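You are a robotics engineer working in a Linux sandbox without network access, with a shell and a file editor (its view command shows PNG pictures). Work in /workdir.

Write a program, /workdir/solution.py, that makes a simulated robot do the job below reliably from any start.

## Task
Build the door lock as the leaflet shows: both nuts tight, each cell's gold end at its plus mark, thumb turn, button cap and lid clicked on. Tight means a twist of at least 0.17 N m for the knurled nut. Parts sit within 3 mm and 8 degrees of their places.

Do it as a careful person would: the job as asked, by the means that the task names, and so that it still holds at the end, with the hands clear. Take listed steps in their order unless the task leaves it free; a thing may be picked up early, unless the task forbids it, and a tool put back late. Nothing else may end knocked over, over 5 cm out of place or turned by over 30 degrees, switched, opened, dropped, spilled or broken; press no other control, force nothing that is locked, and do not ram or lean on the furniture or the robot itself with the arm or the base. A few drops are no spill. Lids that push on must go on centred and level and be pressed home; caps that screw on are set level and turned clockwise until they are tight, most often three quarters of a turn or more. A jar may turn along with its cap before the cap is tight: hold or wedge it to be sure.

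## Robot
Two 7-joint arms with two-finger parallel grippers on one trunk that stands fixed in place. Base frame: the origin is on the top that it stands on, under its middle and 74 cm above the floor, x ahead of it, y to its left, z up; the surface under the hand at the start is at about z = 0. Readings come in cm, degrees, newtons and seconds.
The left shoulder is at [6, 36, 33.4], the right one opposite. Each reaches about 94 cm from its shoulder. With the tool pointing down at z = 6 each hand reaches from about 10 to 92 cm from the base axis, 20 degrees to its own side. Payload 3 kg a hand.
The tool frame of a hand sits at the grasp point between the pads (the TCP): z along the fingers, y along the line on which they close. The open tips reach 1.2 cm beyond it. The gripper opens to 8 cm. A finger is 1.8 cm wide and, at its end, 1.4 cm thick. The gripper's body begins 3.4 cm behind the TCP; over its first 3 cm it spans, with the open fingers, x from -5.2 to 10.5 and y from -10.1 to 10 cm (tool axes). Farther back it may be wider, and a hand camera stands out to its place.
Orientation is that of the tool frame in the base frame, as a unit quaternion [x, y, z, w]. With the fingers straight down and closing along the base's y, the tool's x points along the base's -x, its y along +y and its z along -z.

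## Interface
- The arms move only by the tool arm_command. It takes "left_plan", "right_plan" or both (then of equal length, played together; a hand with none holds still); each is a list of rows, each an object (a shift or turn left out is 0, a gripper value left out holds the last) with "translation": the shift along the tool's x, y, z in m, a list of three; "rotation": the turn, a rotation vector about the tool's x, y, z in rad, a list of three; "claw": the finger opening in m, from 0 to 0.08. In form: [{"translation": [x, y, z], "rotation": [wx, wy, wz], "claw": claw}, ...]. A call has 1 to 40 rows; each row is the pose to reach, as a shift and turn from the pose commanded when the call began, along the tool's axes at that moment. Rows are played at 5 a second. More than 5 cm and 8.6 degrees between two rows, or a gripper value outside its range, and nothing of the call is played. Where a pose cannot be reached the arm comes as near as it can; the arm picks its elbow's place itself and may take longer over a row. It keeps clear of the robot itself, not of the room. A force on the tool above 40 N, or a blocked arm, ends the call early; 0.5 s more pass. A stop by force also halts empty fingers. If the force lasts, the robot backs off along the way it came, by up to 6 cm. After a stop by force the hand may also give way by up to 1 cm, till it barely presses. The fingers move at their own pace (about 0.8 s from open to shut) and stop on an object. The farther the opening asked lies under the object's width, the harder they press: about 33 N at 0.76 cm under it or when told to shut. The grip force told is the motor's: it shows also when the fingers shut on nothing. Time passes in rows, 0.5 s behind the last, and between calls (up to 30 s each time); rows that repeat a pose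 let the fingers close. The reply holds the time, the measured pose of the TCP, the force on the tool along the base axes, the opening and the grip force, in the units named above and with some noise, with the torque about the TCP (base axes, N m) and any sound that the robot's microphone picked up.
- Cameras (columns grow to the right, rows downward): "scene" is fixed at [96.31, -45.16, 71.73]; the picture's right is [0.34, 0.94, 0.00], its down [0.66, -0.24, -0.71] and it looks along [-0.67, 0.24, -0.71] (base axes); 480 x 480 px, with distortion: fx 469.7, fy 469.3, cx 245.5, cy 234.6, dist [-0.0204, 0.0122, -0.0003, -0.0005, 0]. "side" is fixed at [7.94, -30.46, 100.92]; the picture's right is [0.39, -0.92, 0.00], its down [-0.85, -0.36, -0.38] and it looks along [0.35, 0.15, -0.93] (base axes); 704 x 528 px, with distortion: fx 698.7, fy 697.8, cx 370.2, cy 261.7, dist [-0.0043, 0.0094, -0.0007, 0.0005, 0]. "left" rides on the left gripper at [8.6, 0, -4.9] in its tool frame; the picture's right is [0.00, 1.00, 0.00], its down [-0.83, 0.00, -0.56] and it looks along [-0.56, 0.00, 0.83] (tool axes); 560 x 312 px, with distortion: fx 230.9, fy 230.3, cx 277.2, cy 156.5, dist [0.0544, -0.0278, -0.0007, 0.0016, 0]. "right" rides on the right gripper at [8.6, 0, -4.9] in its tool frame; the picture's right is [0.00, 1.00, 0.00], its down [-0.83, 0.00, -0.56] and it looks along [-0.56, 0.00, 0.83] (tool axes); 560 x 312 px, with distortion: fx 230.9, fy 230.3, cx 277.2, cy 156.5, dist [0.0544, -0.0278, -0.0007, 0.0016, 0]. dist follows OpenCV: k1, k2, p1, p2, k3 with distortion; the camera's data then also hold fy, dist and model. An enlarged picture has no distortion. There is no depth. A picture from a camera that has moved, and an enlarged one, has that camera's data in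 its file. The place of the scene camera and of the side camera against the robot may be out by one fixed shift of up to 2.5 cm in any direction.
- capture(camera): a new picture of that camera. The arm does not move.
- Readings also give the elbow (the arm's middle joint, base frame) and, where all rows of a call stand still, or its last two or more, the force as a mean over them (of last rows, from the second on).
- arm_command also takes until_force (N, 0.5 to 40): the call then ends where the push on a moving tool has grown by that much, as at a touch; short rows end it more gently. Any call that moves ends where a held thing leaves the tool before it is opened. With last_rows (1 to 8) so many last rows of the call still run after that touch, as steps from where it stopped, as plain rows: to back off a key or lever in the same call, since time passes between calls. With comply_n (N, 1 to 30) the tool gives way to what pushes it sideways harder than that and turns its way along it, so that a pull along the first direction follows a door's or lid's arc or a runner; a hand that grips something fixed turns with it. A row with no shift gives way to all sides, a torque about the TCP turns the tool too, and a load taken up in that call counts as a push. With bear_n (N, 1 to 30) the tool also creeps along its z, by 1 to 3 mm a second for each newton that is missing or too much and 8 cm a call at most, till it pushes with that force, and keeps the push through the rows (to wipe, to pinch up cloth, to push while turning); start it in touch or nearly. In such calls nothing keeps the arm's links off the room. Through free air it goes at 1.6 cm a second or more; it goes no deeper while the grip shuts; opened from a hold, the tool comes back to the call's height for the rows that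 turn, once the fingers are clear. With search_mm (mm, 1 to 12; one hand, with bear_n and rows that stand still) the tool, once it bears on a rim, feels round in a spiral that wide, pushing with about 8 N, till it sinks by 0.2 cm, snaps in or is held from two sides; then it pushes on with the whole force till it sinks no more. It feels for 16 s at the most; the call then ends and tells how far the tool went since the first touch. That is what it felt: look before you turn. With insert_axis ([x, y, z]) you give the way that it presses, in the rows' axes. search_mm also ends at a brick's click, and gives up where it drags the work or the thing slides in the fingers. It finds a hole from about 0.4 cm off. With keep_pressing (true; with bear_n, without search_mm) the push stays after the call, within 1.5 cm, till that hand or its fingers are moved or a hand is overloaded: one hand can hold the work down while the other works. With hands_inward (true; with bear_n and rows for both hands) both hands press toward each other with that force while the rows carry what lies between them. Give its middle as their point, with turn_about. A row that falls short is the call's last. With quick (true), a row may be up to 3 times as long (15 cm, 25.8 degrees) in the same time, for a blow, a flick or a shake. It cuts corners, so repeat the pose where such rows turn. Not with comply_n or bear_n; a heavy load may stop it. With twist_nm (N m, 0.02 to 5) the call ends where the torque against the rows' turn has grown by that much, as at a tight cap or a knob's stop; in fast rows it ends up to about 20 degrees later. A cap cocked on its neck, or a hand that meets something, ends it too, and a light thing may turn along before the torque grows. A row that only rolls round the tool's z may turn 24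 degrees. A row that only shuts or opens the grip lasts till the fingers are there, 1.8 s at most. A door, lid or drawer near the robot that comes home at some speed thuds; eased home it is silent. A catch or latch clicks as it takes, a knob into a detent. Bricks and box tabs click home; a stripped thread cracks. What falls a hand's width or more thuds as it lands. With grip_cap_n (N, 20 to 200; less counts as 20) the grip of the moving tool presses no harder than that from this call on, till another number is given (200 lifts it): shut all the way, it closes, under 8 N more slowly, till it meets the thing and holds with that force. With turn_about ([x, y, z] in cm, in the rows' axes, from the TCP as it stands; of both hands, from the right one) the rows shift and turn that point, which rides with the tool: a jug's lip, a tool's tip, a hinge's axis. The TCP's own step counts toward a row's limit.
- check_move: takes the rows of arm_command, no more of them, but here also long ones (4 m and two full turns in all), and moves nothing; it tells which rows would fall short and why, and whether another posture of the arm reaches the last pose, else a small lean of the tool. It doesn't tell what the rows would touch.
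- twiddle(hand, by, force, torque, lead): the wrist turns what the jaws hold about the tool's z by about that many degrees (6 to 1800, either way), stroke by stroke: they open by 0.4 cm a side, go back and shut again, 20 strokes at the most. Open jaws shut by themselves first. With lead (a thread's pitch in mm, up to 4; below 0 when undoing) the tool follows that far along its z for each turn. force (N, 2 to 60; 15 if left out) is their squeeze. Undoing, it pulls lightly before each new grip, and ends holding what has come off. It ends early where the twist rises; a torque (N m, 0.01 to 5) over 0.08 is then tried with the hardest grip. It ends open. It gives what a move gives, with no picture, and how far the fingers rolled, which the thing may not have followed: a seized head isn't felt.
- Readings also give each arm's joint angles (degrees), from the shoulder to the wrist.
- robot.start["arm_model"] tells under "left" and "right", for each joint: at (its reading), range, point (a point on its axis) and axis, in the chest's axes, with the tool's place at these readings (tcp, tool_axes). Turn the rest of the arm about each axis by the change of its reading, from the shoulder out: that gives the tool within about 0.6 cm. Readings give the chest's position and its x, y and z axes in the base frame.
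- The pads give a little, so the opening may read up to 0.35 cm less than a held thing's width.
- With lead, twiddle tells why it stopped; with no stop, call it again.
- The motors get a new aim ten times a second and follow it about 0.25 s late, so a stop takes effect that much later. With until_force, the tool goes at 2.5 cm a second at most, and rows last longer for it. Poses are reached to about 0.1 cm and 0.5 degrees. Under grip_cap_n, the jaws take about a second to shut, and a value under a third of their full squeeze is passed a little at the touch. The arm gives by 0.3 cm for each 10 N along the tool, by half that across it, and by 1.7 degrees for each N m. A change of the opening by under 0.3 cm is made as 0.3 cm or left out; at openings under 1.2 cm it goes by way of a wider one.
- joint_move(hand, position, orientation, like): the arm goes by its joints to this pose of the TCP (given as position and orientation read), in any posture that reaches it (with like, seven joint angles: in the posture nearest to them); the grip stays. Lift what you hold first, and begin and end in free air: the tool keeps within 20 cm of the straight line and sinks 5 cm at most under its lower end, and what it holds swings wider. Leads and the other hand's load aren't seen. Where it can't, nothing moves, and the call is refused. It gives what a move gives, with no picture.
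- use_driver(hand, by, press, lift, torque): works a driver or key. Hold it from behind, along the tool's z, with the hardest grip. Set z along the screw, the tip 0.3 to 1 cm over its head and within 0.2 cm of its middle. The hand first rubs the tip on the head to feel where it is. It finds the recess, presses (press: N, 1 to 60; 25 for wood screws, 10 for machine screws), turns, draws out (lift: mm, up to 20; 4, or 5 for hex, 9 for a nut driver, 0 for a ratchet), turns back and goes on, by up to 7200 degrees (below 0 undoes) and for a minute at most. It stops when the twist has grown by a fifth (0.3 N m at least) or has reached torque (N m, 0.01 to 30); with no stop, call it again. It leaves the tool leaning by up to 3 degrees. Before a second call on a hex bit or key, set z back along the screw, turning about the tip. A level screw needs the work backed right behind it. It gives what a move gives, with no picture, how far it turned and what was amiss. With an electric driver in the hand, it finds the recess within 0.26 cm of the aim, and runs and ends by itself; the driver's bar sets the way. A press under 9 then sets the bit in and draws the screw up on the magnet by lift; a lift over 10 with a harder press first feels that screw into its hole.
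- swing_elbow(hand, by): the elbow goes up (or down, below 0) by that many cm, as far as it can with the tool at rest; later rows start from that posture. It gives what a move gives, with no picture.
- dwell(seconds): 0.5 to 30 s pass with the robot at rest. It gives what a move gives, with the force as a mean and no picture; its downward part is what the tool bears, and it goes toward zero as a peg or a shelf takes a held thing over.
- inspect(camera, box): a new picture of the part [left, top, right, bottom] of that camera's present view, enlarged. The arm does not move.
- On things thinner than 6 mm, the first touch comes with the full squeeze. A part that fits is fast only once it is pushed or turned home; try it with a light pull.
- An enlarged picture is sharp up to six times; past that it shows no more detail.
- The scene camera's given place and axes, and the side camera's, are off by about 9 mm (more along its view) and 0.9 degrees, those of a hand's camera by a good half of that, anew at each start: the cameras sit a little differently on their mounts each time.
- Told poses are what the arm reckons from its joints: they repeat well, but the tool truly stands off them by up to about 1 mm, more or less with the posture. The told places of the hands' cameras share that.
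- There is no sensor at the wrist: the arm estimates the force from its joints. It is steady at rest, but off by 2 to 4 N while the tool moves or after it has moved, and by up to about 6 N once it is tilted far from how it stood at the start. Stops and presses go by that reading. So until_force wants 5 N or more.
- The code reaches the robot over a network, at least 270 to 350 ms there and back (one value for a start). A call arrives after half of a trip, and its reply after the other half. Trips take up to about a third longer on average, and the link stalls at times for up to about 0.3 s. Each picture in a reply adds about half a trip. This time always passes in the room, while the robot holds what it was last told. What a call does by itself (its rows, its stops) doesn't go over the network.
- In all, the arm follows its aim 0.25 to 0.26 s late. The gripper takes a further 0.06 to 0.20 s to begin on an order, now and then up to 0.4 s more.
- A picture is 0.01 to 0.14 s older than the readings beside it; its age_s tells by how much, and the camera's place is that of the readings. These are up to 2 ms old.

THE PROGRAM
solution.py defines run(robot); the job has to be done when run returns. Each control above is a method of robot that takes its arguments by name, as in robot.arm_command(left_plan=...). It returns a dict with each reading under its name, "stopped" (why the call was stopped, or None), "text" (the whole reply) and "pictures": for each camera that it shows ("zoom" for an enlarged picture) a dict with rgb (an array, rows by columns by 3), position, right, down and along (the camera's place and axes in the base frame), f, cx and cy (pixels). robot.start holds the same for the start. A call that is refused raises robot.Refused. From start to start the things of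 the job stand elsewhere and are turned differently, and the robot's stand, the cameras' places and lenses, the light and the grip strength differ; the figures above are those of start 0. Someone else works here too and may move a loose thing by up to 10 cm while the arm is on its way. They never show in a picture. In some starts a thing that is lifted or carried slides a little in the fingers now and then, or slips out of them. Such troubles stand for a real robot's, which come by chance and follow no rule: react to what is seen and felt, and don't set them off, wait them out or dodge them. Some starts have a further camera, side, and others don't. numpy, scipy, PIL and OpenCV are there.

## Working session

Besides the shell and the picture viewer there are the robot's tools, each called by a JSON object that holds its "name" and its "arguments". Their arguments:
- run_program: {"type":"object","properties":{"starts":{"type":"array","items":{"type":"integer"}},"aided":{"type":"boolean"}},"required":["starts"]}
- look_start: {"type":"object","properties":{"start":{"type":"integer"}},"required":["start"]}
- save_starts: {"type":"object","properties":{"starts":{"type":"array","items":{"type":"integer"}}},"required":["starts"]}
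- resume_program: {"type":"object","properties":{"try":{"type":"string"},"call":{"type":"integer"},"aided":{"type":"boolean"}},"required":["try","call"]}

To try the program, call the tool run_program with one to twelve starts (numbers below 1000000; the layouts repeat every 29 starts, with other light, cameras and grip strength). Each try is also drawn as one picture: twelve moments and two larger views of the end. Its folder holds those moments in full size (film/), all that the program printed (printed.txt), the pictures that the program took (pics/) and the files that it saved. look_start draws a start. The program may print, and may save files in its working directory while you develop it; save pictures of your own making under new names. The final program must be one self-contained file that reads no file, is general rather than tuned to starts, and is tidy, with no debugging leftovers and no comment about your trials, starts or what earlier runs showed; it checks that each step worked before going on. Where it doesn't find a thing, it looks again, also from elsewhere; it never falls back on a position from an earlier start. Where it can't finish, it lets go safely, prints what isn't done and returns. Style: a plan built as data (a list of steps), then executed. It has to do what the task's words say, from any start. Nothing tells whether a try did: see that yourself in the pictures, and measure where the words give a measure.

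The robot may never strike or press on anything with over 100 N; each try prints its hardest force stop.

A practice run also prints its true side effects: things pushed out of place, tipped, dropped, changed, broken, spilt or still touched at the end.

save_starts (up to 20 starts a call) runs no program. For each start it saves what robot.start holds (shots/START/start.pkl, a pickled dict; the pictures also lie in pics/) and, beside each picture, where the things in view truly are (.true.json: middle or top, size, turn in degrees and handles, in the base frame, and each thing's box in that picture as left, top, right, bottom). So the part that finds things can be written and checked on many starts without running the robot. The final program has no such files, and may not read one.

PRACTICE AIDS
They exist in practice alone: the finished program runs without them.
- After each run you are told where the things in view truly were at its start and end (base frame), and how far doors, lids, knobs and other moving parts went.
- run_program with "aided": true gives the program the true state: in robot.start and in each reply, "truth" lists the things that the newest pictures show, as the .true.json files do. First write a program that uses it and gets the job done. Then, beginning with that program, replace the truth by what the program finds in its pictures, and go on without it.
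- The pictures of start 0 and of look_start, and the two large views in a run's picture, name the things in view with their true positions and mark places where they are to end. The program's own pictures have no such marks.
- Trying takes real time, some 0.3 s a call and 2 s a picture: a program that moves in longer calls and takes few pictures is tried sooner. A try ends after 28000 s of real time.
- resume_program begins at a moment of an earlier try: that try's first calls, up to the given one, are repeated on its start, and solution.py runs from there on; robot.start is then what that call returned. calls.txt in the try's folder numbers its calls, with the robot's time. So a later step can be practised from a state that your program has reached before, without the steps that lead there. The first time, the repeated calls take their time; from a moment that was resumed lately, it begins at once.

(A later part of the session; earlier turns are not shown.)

```bash
cd /workdir; sed -n 420,900p solution.py
```

```text
        self.random = np.random.default_rng(0)

    def furnish(self, base, stand):
        """Sets the walls behind and beside the work, and a place for each arm to wait that is far from the work."""
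        feet = apply(inv(base), list(SHOULDER.values()))[:, 0]
        back = apply(inv(base), stand.points.mean(0))[1] + 4
        self.walls = np.array([(0, -1, 0, back), (1, 0, 0, max(64, 14 - feet.min())),
                               (-1, 0, 0, max(64, 14 + feet.max()))]) @ inv(base)
        self.tall = [stand]
        places = [*itertools.product(range(-40, 41, 16), range(-20, 21, 10)), *itertools.product((-9, 0, 9), (-4, 4))]
        tools = [base @ tool_at((x, y, 5), yaw) for x, y in places for yaw in range(0, 360, 90)]
        self.parked = {}
        self.parked = {hand: self.waiting_posture(hand, base, tools) for hand in HANDS}

    def waiting_posture(self, hand, base, tools):
        """The folded posture that is least in the way of the other arm at these tool poses, and easy to swing to."""
        theirs = np.vstack([self.choices(OTHER[hand], T)[0][:1] for T in tools])
        if not len(theirs):
            raise Trouble('the work is out of reach')
        centres = sphere_centres(OTHER[hand], theirs).reshape(-1, 3)
        toward = np.degrees(np.arctan2(*(base[:3, 3] - SHOULDER[hand])[1::-1]))

        def cost(q):
            gaps = cdist(centres, sphere_centres(hand, q[None])[0]).reshape(len(theirs), -1).min(1)
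            cramped = max(0, 3 - self.clearance(hand, np.linspace(np.r_[toward, q[1:]], q, 16), {}).min())
            overhead = max(0, 55 - norm((tool_pose(hand, q) - base)[:2, 3]))
            return abs(q[0] - toward) / 30 - q[3] / 25 + 8 * np.clip(26 - gaps, 0, 14).mean() + 3 * cramped + overhead / 6

        return min((folded(way, *bend) for way in range(-150, 151, 15) for bend in FOLDS), key=cost)

    def clearance(self, hand, q, others, load=0.0):
        """The least gap of each posture, with the other arm as in `others` and a ball of radius `load` in hand."""
        centres, radii, links = sphere_centres(hand, q), SPHERES[:, 3], SPHERE_LINK
        i, j = SELF_PAIRS.T
        own = [norm(centres[:, i] - centres[:, j]) - radii[i] - radii[j] - np.where(links[i] < 2, OWN_MARGIN, -0.5)]
        gaps = [centres[..., 2] - radii + np.where(links < 6, -4.5, 2)]
        for shoulder in SHOULDER.values():
            outer = centres[:, links >= 2]
            beyond = np.stack([norm((outer - shoulder)[..., :2]), outer[..., 2]], -1) - FOOT_ZONE
            own.append(norm(beyond.clip(0)) + beyond.max(-1).clip(None, 0) - radii[links >= 2])
        if load:
            centres = np.concatenate([centres, tool_points(hand, q)[:, None]], 1)
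            radii, links = np.r_[radii, load], np.r_[links, 6]
        fixed = STAND_SPHERES
        if OTHER[hand] in others:
            other = sphere_centres(OTHER[hand], others[OTHER[hand]][None])[0]
            fixed = np.vstack([fixed, np.c_[other, SPHERES[:, 3] + OWN_MARGIN]])
        outer = links >= 2
        apart = cdist(centres[:, outer].reshape(-1, 3), fixed[:, :3]) - fixed[:, 3]
        own.append(apart.min(1).reshape(len(q), -1) - radii[outer])
        gaps += [centres[:, outer] @ wall[:3] + wall[3] - radii[outer] for wall in self.walls]
        gaps += [(centres @ s.planes[:, :3].T + s.planes[:, 3]).max(-1) - radii for s in self.tall]
        return np.minimum(np.hstack(own).min(1) + self.daring, np.hstack(gaps).min(1))

    def hides(self, eye, points, hand=None):
        """Which points the robot hides from an eye, not counting the hand that carries the eye."""
        balls = np.vstack([STAND_SPHERES] + [np.c_[sphere_centres(h, self.posture[h][None])[0], SPHERES[:, 3]]
                                             [(SPHERE_LINK < 6) | (h != hand)] for h in HANDS])
        rays, centres = points - eye, balls[:, :3] - eye
        share = (rays @ centres.T / norm(rays)[:, None] ** 2).clip(0, 1)
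        return (norm(share[..., None] * rays[:, None] - centres) < balls[:, 3]).any(1)

    def strain(self, hand, q):
        """How awkward each posture is, or how like one that the robot refused; infinite where it is not free."""
        spare, gap = limit_room(hand, q), self.clearance(hand, q, self.parked)
        cost = ((q[:, 2] / 50) ** 2 + (q[:, 4] / 60) ** 2 + 25 / spare.clip(1) + 6 / gap.clip(0.5, 8)
                + (np.minimum(q[:, 3] - 60, 0) / 15) ** 2
                + sum(8 * np.exp(-(norm((q - refused)[:, :6]) / 40) ** 2) for refused in self.refused[hand]))
        return np.where((spare > 7) & (gap > 0.7), cost, np.inf)

    def choices(self, hand, T):
        """Free postures for a tool pose with their costs, the most comfortable first."""
        q = postures(hand, T)
        q = q[(limit_room(hand, q) > 13) & (np.abs(q[:, 2]) < 100) & (np.abs(q[:, 4]) < 120) & (q[:, 3] > 35)]
        cost = self.strain(hand, q) if len(q) else np.zeros(0)
        order = np.argsort(cost)[:np.isfinite(cost).sum()]
        return q[order], cost[order]

    def route(self, hand, start, goal, load):
        """Postures through which straight joint moves lead to the goal, well above the work."""
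        ends = np.array([start, goal])
        at_ends = self.clearance(hand, ends, self.posture, load) - 0.3
        floor = min(CLEAR_HEIGHT + 2, tool_points(hand, ends)[:, 2].min()) - 1.5

        def free(a, b):
            q = np.linspace(a, b, 2 + int(np.abs(JOINT_WEIGHT * (b - a)).max() / 2))
            level = link_frames(hand, q)[0][:, 6, 2, 2].max() < -0.2
            need = (at_ends + (cdist(q * JOINT_WEIGHT, ends * JOINT_WEIGHT) - 15).clip(0) / 15).min(1).clip(None, 2.5)
            return (level and tool_points(hand, q)[:, 2].min() > floor
                    and np.all(self.clearance(hand, q, self.posture, load) > need))

        if free(start, goal):
            return [goal]
        trees = [[[start]], [[goal]]]
        for attempt in range(2500):
            aim = self.random.normal(start + self.random.random() * (goal - start), (15 + attempt / 25) * JOINT_WEIGHT)
            aim = aim.clip(LIMITS[hand][:, 0] + 14, LIMITS[hand][:, 1] - 14)
            grown = []
            for tree in trees:
                path = min(tree, key=lambda p: norm(JOINT_WEIGHT * (p[-1] - aim)))
                for share in (1.0, 0.3):
                    step = path[-1] + share * (aim - path[-1])
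                    if free(path[-1], step):
                        tree.append(path + [step])
                        grown += [tree[-1]] * (share == 1)
                        break
            if len(grown) == 2:
                path, short = grown[0] + grown[1][-2::-1], [start]
                while len(path) > 1:
                    path = path[next((k for k in range(len(path) - 1, 1, -1) if free(path[0], path[k])), 1):]
                    short.append(path[0])
                return short[1:]
        raise Trouble(f'no free way for the {hand} arm')

    def lowered(self, hand, q, height, load):
        """A posture like this one with the tool down at a height, if that is free."""
        T = tool_pose(hand, q)
        way = follow(hand, q, shift(z=min(0, height - T[2, 3])) @ T)
        free = (limit_room(hand, way) > 13) & (self.clearance(hand, way, self.posture, load) > 2.5)
        return way[max(0, [*free, False].index(False) - 1)]


class Arm:
    """One arm with its hand and camera.

    `load` is how far what it holds stands out from the grasp point, and `overhead` the posture that it last travelled to.
    """

    def __init__(self, name, link, room):
        self.name, self.link, self.room = name, link, room
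        self.lens = Picture(link.robot.start['pictures'][name])
        self.mount = np.eye(4)
        self.load = 0.0
        self.aim, self.overhead = self.at, self.q

    def reading(self, key):
        return np.array(self.link.readings[f'{self.name}_{key}'], float)

    @property
    def at(self):
        T = pose(self.reading('position'))
        T[:3, :3] = Rotation.from_quat(self.reading('orientation')).as_matrix()
        return T

    @property
    def q(self):
        return self.reading('joint angles') * SENSE[self.name]

    @property
    def width(self):
        return float(self.reading('gripper_width'))

    def can_reach(self, goal):
        return self.room.strain(self.name, follow(self.name, self.q, goal)[1:]).max() < np.inf

    def play(self, rows, **options):
        return self.link.call('arm_command', **{f'{self.name}_plan': rows}, **options)

    def path(self, poses, **options):
        """Goes through poses, one a row. With until_force or twist_nm it tells whether it was stopped."""
        moves = [untwist(inv(self.aim) @ T) for T in poses]
        stopped = self.play([{'translation': (move[:3] / 100).tolist(), 'rotation': np.radians(move[3:]).tolist()}
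                             for move in moves], **options)['stopped']
        astray = norm(untwist(inv(poses[-1]) @ self.at) / [1, 1, 1, 5, 5, 5]) > 0.7
        self.aim = self.at if stopped or astray else poses[-1]
        if astray and not stopped:
            self.room.refused[self.name].append(self.q)
            raise Shortfall(f'the {self.name} hand did not get where it was sent')
        if stopped and not options:
            raise Trouble(f'the {self.name} hand was stopped')
        return bool(stopped)

    def line(self, goal, pace=GENTLE, **options):
        """Goes straight, `pace` cm a row."""
        move = untwist(inv(self.aim) @ goal)
        count = int(np.clip(np.ceil(max(norm(move[:3]) / pace, norm(move[3:]) / 7)), 1, 40))
        return self.path([between(self.aim, goal, k / count) for k in range(1, count + 1)], **options)

    def roll(self, angle):
        """Turns the hand quickly about its own axis."""
        count = int(abs(angle) / 23) + 1
        self.path([self.aim @ turn(z=angle * k / count) for k in range(1, count + 1)])

    def grip(self, opening, most_n=200):
        if self.play([{'claw': float(np.clip(opening, 0, 8)) / 100}], grip_cap_n=most_n)['stopped']:
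            self.aim = self.at
        return self.width

    def release(self, opening):
        """Opens the fingers, and wider for as long as they still clamp something."""
        for wider in opening + np.array([0, 0.4, 0.8]):
            if self.grip(wider) < wider - 0.15 or self.reading('grip_force') < 8:
                break

    def travel(self, goal):
        """Goes by the joints to a posture on a way that is clear, and level if the hand holds something.

        The robot finds its own way past a piece that it refuses.
        """
        corners, pieces = [self.q, *self.room.route(self.name, self.q, goal, self.load or EMPTY_HAND)], []
        for start, end in zip(corners, corners[1:]):
            way = tool_points(self.name, np.linspace(start, end, 9))
            bow = norm(way - np.linspace(way[0], way[-1], 9)).max()
            count = 1 + int(max(np.sqrt(bow / (1.5 if self.load else 5)), np.abs(JOINT_WEIGHT * (end - start)).max() / 70))
            pieces.extend(np.linspace(start, end, count + 1)[1:])
        height = tool_points(self.name, np.array([self.q, goal]))[:, 2].max()
        for q in pieces[:-1]:
            with suppress(Refusal):
                self.swing(self.room.lowered(self.name, q, height, self.load) if self.load else q)
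        try:
            self.swing(goal)
        except Refusal:
            self.room.refused[self.name].append(goal)
            raise
        self.overhead = goal

    def swing(self, q):
        T = tool_pose(self.name, q)
        stopped = self.link.call('joint_move', hand=self.name, position=T[:3, 3].tolist(),
                                 orientation=Rotation.from_matrix(T[:3, :3]).as_quat().tolist(),
                                 like=(q * SENSE[self.name]).tolist())['stopped']
        self.aim = T
        if stopped or norm((self.at - T)[:3, 3]) > 2:
            self.aim = self.at
            raise Trouble(f'the {self.name} arm was stopped on its way')

    def picture(self, box=None):
        if box is None:
            data = self.link.call('capture', camera=self.name)['pictures'][self.name]
        else:
            data = self.link.call('inspect', camera=self.name, box=[int(round(b)) for b in box])['pictures']['zoom']
        picture = Picture(data)
        picture.tool = picture.told @ inv(MOUNT)
        picture.tool[:3, 3] = self.reading('position')
        picture.at = picture.tool @ MOUNT @ self.mount
        return picture

    def close_up(self, points, most=4.0):
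        """A picture enlarged to just hold these points."""
        self.lens.at = self.at @ MOUNT @ self.mount
        size = np.array([self.lens.width, self.lens.height])
        uv = self.lens.project(points).clip(0, size)
        half = size / 2 * np.clip(np.max((np.ptp(uv, axis=0) + 16) / size), 1 / most, 1)
        middle = np.clip((uv.min(0) + uv.max(0)) / 2, half, size - half)
        return self.picture(np.r_[middle - half, middle + half])


class Link:
    """The robot, with its newest readings and the number of clicks that it has heard."""

    def __init__(self, robot, room):
        self.robot, self.room, self.readings, self.clicks = robot, room, {}, 0
        self.note(robot.start)

    def note(self, reply):
        self.readings.update(reply)
        for hand in HANDS:
            self.room.posture[hand] = np.array(self.readings[f'{hand}_joint angles'], float) * SENSE[hand]

    def call(self, control, **arguments):
        try:
            reply = getattr(self.robot, control)(**arguments)
        except self.robot.Refused as refusal:
            raise Refusal(f'{control} was refused: {refusal}') from None
        self.note(reply)
        self.clicks += 'snap' in str(reply.get('heard'))
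        return reply


# ---------------------------------------------------------------- the lock and its parts
# A part's frame lies on its underside. The base's frame lies on the table, x toward the bolt, y toward the leaflet.

DECK = 1.6
SLOTS = (-9.0, -7.2, -5.4, -3.6)
STUDS = ((-0.7, 0.5), (9.3, 4.0))
SPINDLE, POST, RING, BOLT_PIN, CRADLE = (4.2, 1.0), (7.1, 1.7), (6.8, 4.25), (6.4, -2.4), (1.0, 3.2)
STEM = (-3.5, -3.6)
ALONG, ACROSS = (0, 180), (90, 270)


def underside(mark):
    return mark.moved(turn(x=180))


def blurred(solid):
    return Solid(solid.points, solid.colour, solid.facing, sharp=False)


def slab(x, y, z, colour, side=None):
    """A box whose top face shows as a face of its own."""
    return [block(x, y, z, colour if side is None else side), patch(x, y, z[1], colour)]


def peg(x, y, z, r, colour, bevel=0.0, side=None):
    return [rod(x, y, z, r, colour if side is None else side, bevel), disc(x, y, z[1], r - bevel, colour)]


def roller(axis, span, z, r, colour):
    """A cylinder that lies along x (axis 0) or y (axis 1) at height z."""
    return rod(0, 0, span, r, colour).moved(shift(z=z) @ (turn(x=-90) if axis else turn(y=90)))


def base_shape():
    solids = [block((-13.12, 13.61), (-7.37, 7.37), (0, 1.26), 'grey', 0.1)]
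    solids += slab((-10.7, 10.72), (-5.91, 5.91), (1.26, DECK), 'steel', '')
    solids += [rod(x, y, (1.26, 1.31), 0.36, '') for x in (-12.19, 12.62) for y in (-6.4, 6.4)]
    solids += [patch((-10.02, -2.55), (-2.55, 2.55), DECK, 'black')]
    solids += [block((x - 0.15, x + 0.15), (-2.55, 2.55), (DECK, 2.26), 'black') for x in np.arange(-9.9, -2, 1.8)]
    for side in (-1, 1):
        section = ((2.95, DECK), (2.95, 2.58), (2.55, DECK), (2.55, 2.32))
        solids.append(Solid([(x, side * y, z) for x in (-10.02, -2.55) for y, z in section], 'black'))
        solids.append(block((9.0, 9.94), sorted(BOLT_PIN[1] + side * np.array([1.05, 1.35])), (DECK, 2.16), ''))
        end = CRADLE[0] + side * np.array([1.75, 1.45, 0.8])
        solids.append(block(sorted(end[:2]), (1.95, 4.45), (DECK, 1.96), 'black'))
        solids += [block(sorted(end[1:]), y, (DECK, 1.96), 'black') for y in ((1.95, 2.25), (4.15, 4.45))]
        x = 1.3 + side * 1.9
        solids += [rod(x, -4.4, (DECK, 2.17), 0.4, 'gold'), rod(x, -4.4, (2.17, 2.87), 0.176, 'gold', 0.05)]
    solids += [rod(*RING, (DECK, 1.99), 1.05, 'black'), disc(*RING, 1.99, 0.75, '')]
    solids += [block((-0.3, 2.9), (-2.2, -1.7), (DECK, 2.15), 'black')]
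    solids += peg(*BOLT_PIN, (DECK, 2.68), 0.3, '', 0.1)
    for at, collar, step, r, top in [(STUDS[0], 0.42, 4.63, 0.295, 5.88), (STUDS[1], 0.42, 4.63, 0.295, 5.88),
                                     (SPINDLE, 0.6, 2.19, 0.295, 6.68), (POST, 0.5, 2.18, 0.245, 3.89)]:
        solids += [rod(*at, (DECK, step), collar, '')] + peg(*at, (step, top), r, '', 0.1)
    return solids


def plus_mark(slot, end):
    """Points on the gold plate that marks the plus end of a slot, if it is at this end."""
    return [(slot + x, y * end, DECK) for x in (-0.38, 0.38) for y in (1.28, 2.12)]


def gear_shape(root, hub, bore, colour):
    return ([blurred(rod(0, 0, (0, 0.55), root + 0.13, colour)), disc(0, 0, 0.6, root, colour)]
            + peg(0, 0, (0.6, 1.6), hub, colour) + [disc(0, 0, 1.6, bore, '')]
            + [underside(disc(0, 0, 0, root, colour)), underside(disc(0, 0, 0, bore, ''))])


def finger_marks(opening):
    """The sides of both fingers that face the camera, in the tool frame."""
    return [Solid([(0.87, side * (opening / 2 + y), z) for y in span for z in (-0.545, 1.115)], colour, (1, 0, 0))
            for side in (-1, 1) for span, colour in (((0.0, 0.936), 'black'), ((0.936, 1.433), 'white'))]


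def hand_boxes(opening, closing_to=None):
    """Boxes (low and high corner, tool frame) round fingers, body and camera."""
    inner = (opening if closing_to is None else closing_to) / 2
    boxes = [((-3.2, -10.3, -13), (3.2, 10.3, -3.4)), ((-5.3, -3, -13), (-3.2, 3, -4.2)),
             ((6.3, -2.3, -9), (11, 2.3, -3.6))]
    for x, thick, z in ((0.9, 1.44, (-0.55, TIP)), (1.07, 1.9, (-1.6, -0.55)), (1.07, 2.65, (-3.4, -1.6))):
        boxes += [((-x, inner, z[0]), (x, opening / 2 + thick, z[1])), ((-x, -opening / 2 - thick, z[0]), (x, -inner, z[1]))]
    return np.array(boxes, float)


def finger_solids(opening):
    return [block(*box.T, '') for box in hand_boxes(opening)[3:]]


@dataclass(eq=False)
class Grip:
    """Where the pads meet a part, how far the tips go past that, the width there, and the turns of the hand that suit.

    Not every grip leaves room for fitting the part.
    """
    centre: tuple
    depth: float
    width: float
    yaws: tuple = ALONG
    fits: bool = False


@dataclass(eq=False)
class Kind:
    """A kind of part. It is the same when turned by `period`, and has about the same colours when moved by `doubts`.

    `falls` are the turns in which it may come to rest after a fall. Each makes a Kind of its own: the same `part`,
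    moved by `rest`.
    """
    name: str
    solids: list
    period: float = 360
    grips: tuple = ()
    doubts: tuple = (np.eye(4),)
    falls: tuple = ()
    part: 'Kind' = None
    rest: np.ndarray = None

    def __post_init__(self):
        if self.part is None:
            self.part, self.rest = self, np.eye(4)

    @cached_property
    def lies(self):
        """The part upright and in each way that it may lie after a fall."""
        return [self, *map(self.fallen, self.falls)]

    def fallen(self, fall):
        rest = shift(*-apply(fall, self.middle)[:2], -(self.points @ fall[2, :3]).min()) @ fall
        solids = placed(self.solids, rest)
        for solid in solids:
            solid.sharp |= fall is not OVER
        grips = []
        for grip in self.grips:
            ways = [(rest @ pose(yaw=yaw + more))[:3, 1] for yaw in grip.yaws for more in range(0, 360, max(self.period, 90))]
            yaws = {round(np.degrees(np.arctan2(-x, y))) % 360 for x, y, z in ways if abs(z) < 0.4}
            grips.append(Grip(apply(rest, grip.centre), grip.depth, grip.width, tuple(sorted(yaws))))
        period = self.period if fall is OVER else 360
        return Kind(self.name, solids, period, tuple(grip for grip in grips if grip.yaws),
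                    tuple(turn(z=yaw) for yaw in range(0, period, 30)), part=self, rest=rest)

    def perched(self, at):
        """The part turned as at this pose, with every grip in which the pads would meet it squarely from both sides."""
        kind = self.fallen(shift(*-at[:3, 3]) @ at)
        skin, grips = np.vstack([s.skin(0.12) for s in kind.solids if s.facing is None]), {}
        for grip, depth, yaw in itertools.product(self.grips, (0.55, 0.3, 0.05), range(0, 180, 10)):
            place = pose(apply(kind.rest, grip.centre), yaw)
            local = apply(inv(place), skin)
            local = local[(np.abs(local[:, :2]) < (0.9, 4.4)).all(1) & (local[:, 2] > -depth)]
            low, high = local[:, 1].min(initial=9), local[:, 1].max(initial=-9)
            near, far = (local[(np.abs(local[:, 1] - side) < 0.05) & (local[:, 2] > 0.12 - depth)][:, ::2] for side in (low, high))
            askew = cdist(near, far).min(initial=9) / (high - low)
            if askew < 0.3 and 0.7 < high - low < 7:
                way = (*np.round(place[:3, 3] / 0.3), depth, round(yaw / 30))
                option = Grip(apply(place, [0, (low + high) / 2, 0]), depth, high - low, (yaw, yaw + 180))
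                grips[way] = min(grips.get(way, (np.inf,)), (high - low + askew, option), key=lambda item: item[0])
        return replace(kind, grips=tuple(grip for _, grip in sorted(grips.values(), key=lambda item: item[0])), doubts=(np.eye(4),))

    @cached_property
    def points(self):
        return np.vstack([s.points for s in self.solids])

    @cached_property
    def radius(self):
        return norm(self.points[:, :2]).max()

    @cached_property
    def height(self):
        return self.points[:, 2].max()

    @cached_property
    def middle(self):
        """About where the weight is."""
        return self.skin.mean(0)

    @cached_property
    def lift(self):
        """The height of the hand at which the part clears the lock."""
        return 11 + self.height + self.radius / 7

    @cached_property
    def core(self):
        """Points all through the inside."""
        spans = zip(self.points.min(0), self.points.max(0))
        grid = np.array(list(itertools.product(*(np.linspace(low, high, 13) for low, high in spans))))
        return grid[depth_in(grid, self.solids) > 0.05]

    @cached_property
    def skin(self):
        """Points all over the surface."""
        return np.vstack([s.skin(0.25 + self.radius / 40) for s in self.solids if s.facing is None])


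ROUND = 15
EITHER_WAY = (np.eye(4), turn(z=180))
SIDE, OVER = turn(x=90), turn(x=180)
BASE = Kind('base', base_shape())
CELL = Kind('cell', [roller(1, (-2.5, 0.9), 0.7, 0.7, 'teal'), roller(1, (0.9, 2.36), 0.7, 0.7, 'gold'),
                     roller(1, (2.36, 2.5), 0.7, 0.22, '')],
            360, (Grip((0, 0, 0.75), 0.35, 5.0, fits=True), Grip((0, 0, 0.75), 0.25, 1.4, ACROSS),
                  *(Grip((0, y, 0.7), 0.48, 1.4, ACROSS) for y in (0, 1.4, -1.4))), EITHER_WAY, (SIDE,))
BUZZER = Kind('buzzer', [*peg(0, 0, (0, 1.3), 0.69, 'dark'), disc(0, 0, 1.3, 0.14, ''), underside(disc(0, 0, 0, 0.69, 'dark'))],
              ROUND, (Grip((0, 0, 1.02), 0.32, 1.4, fits=True), *(Grip((0, 0, z), 0.55, 1.4) for z in (0.75, 0.4))),
              falls=(SIDE, OVER))
BOLT = Kind('bolt', slab((-3.17, 1.86), (-1, 1), (0, 1.2), 'steel')
            + [block((1.86, 3.2), (-0.98, 0.98), (0, 1.3), 'gold', 0.2), disc(-2.14, 0, 1.2, 0.38, ''),
               underside(disc(-2.14, 0, 0, 0.38, ''))],
            360, (Grip((-0.65, 0, 0.7), 0.4, 2.0, fits=True), Grip((-0.5, 0, 0.9), 0.3, 2.0, fits=True),
                  Grip((0, 0, 0.95), 0.3, 6.4, ACROSS, True), Grip((-2, 0, 1.0), 0.3, 2.0, fits=True), Grip((1.5, 0, 0.7), 0.4, 2.0)),
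            EITHER_WAY, (SIDE, turn(y=90), turn(y=-90)))
BOARD = Kind('board', slab((-2.49, 2.49), (-1.79, 1.79), (0, 0.17), 'board')
             + [block((-0.95, 0.95), (-0.9, 0.5), (0.17, 1.6), 'blue', 0.08),
                block((1.55, 2.24), (0.2, 1.4), (0.17, 0.67), 'white'),
```

```bash
cd /workdir; ls src_v11; cat final.py; ls runs | tail -40
```

```text
a_geom.py
b_arm.py
c_motion.py
d_shapes.py
e_vision.py
f_bench.py
g_carry.py
h_look.py
i_steps.py
j_work.py
"""final.py: solution.py = src without the tracing"""
import glob,re,ast,builtins,symtable
s=''.join(open(f).read() for f in sorted(glob.glob('/workdir/src/?_*.py')))
out=[]
for l in s.split('\n'):
    t=l.strip()
    if t.startswith(('trace(','LAST','carry = self.tried; carry and trace')): continue
    out.append(l)
s='\n'.join(out)
def sub(a,b,n=1):
    global s
    assert s.count(a)==n,(a,s.count(a)); s=s.replace(a,b)
sub('stopped = arm.line(','arm.line(',2)
sub('stopped = arm.path(','arm.path(')
sub('builder = B[0] = Builder','builder = Builder')
sub('for score, kind, at in sorted(starts','for _, kind, at in sorted(starts')
s=re.sub(r'\n{4,}','\n\n\n',s).rstrip()+'\n'
open('/workdir/solution.py','w').write(s)
tree=ast.parse(s)
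assert not re.search(r'trace|LAST|truth|truly|open\(',s.replace('lies_open(','')), re.findall(r'.*(?:trace|LAST|truth|truly|open\().*',s)
# unused names
import collections
words=collections.Counter(re.findall(r'[A-Za-z_]\w*',s))
for n in ast.walk(tree):
    if isinstance(n,(ast.FunctionDef,ast.ClassDef)) and words[n.name]<2 and not n.name.startswith('__'): print('unused def',n.name)
    if isinstance(n,(ast.Import,ast.ImportFrom)):
        for a in n.names:
            if words[(a.asname or a.name).split('.')[0]]<2: print('unused import',a.name)
    if isinstance(n,ast.Attribute) and isinstance(n.ctx,ast.Store) and words[n.attr]<2: print('unused attr',n.attr)
for n in tree.body:
    if isinstance(n,ast.Assign):
        for m in ast.walk(n):
            if isinstance(m,ast.Name) and isinstance(m.ctx,ast.Store) and words[m.id]<2: print('unused global',m.id)
for f in ast.walk(tree):
    if isinstance(f,ast.FunctionDef):
        st={m.id for m in ast.walk(f) if isinstance(m,ast.Name) and isinstance(m.ctx,ast.Store)}|{a.arg for a in f.args.args}
        ld={m.id for m in ast.walk(f) if isinstance(m,ast.Name) and isinstance(m.ctx,ast.Load)}
        for u in st-ld-{'_','self'}: print('unused local',f.name,u)
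# undefined globals
top=symtable.symtable(s,'s','exec'); defined={x.get_name() for x in top.get_symbols() if x.is_assigned() or x.is_imported() or x.is_namespace()}|set(dir(builtins))
def walk(t):
    for x in t.get_symbols():
        if x.is_global() and x.is_referenced() and x.get_name() not in defined: print('UNDEFINED',t.get_name(),x.get_name())
    for c in t.get_children(): walk(c)
walk(top)
print(len(s.split('\n')),'lines, longest',max(map(len,s.split('\n'))))
058_start134
058_start135
059_start136
059_start137
059_start138
059_start139
059_start140
059_start141
059_start142
059_start143
059_start144
059_start145
060_start146
060_start147
060_start148
060_start149
060_start150
060_start151
060_start152
060_start153
060_start154
060_start155
061_start152
062_start152
063_start152
064_start152
065_start152
066_start152
067_start152
068_start156
069_start157
069_start158
069_start159
069_start160
069_start161
069_start162
069_start163
069_start164
069_start165
069_start166
```

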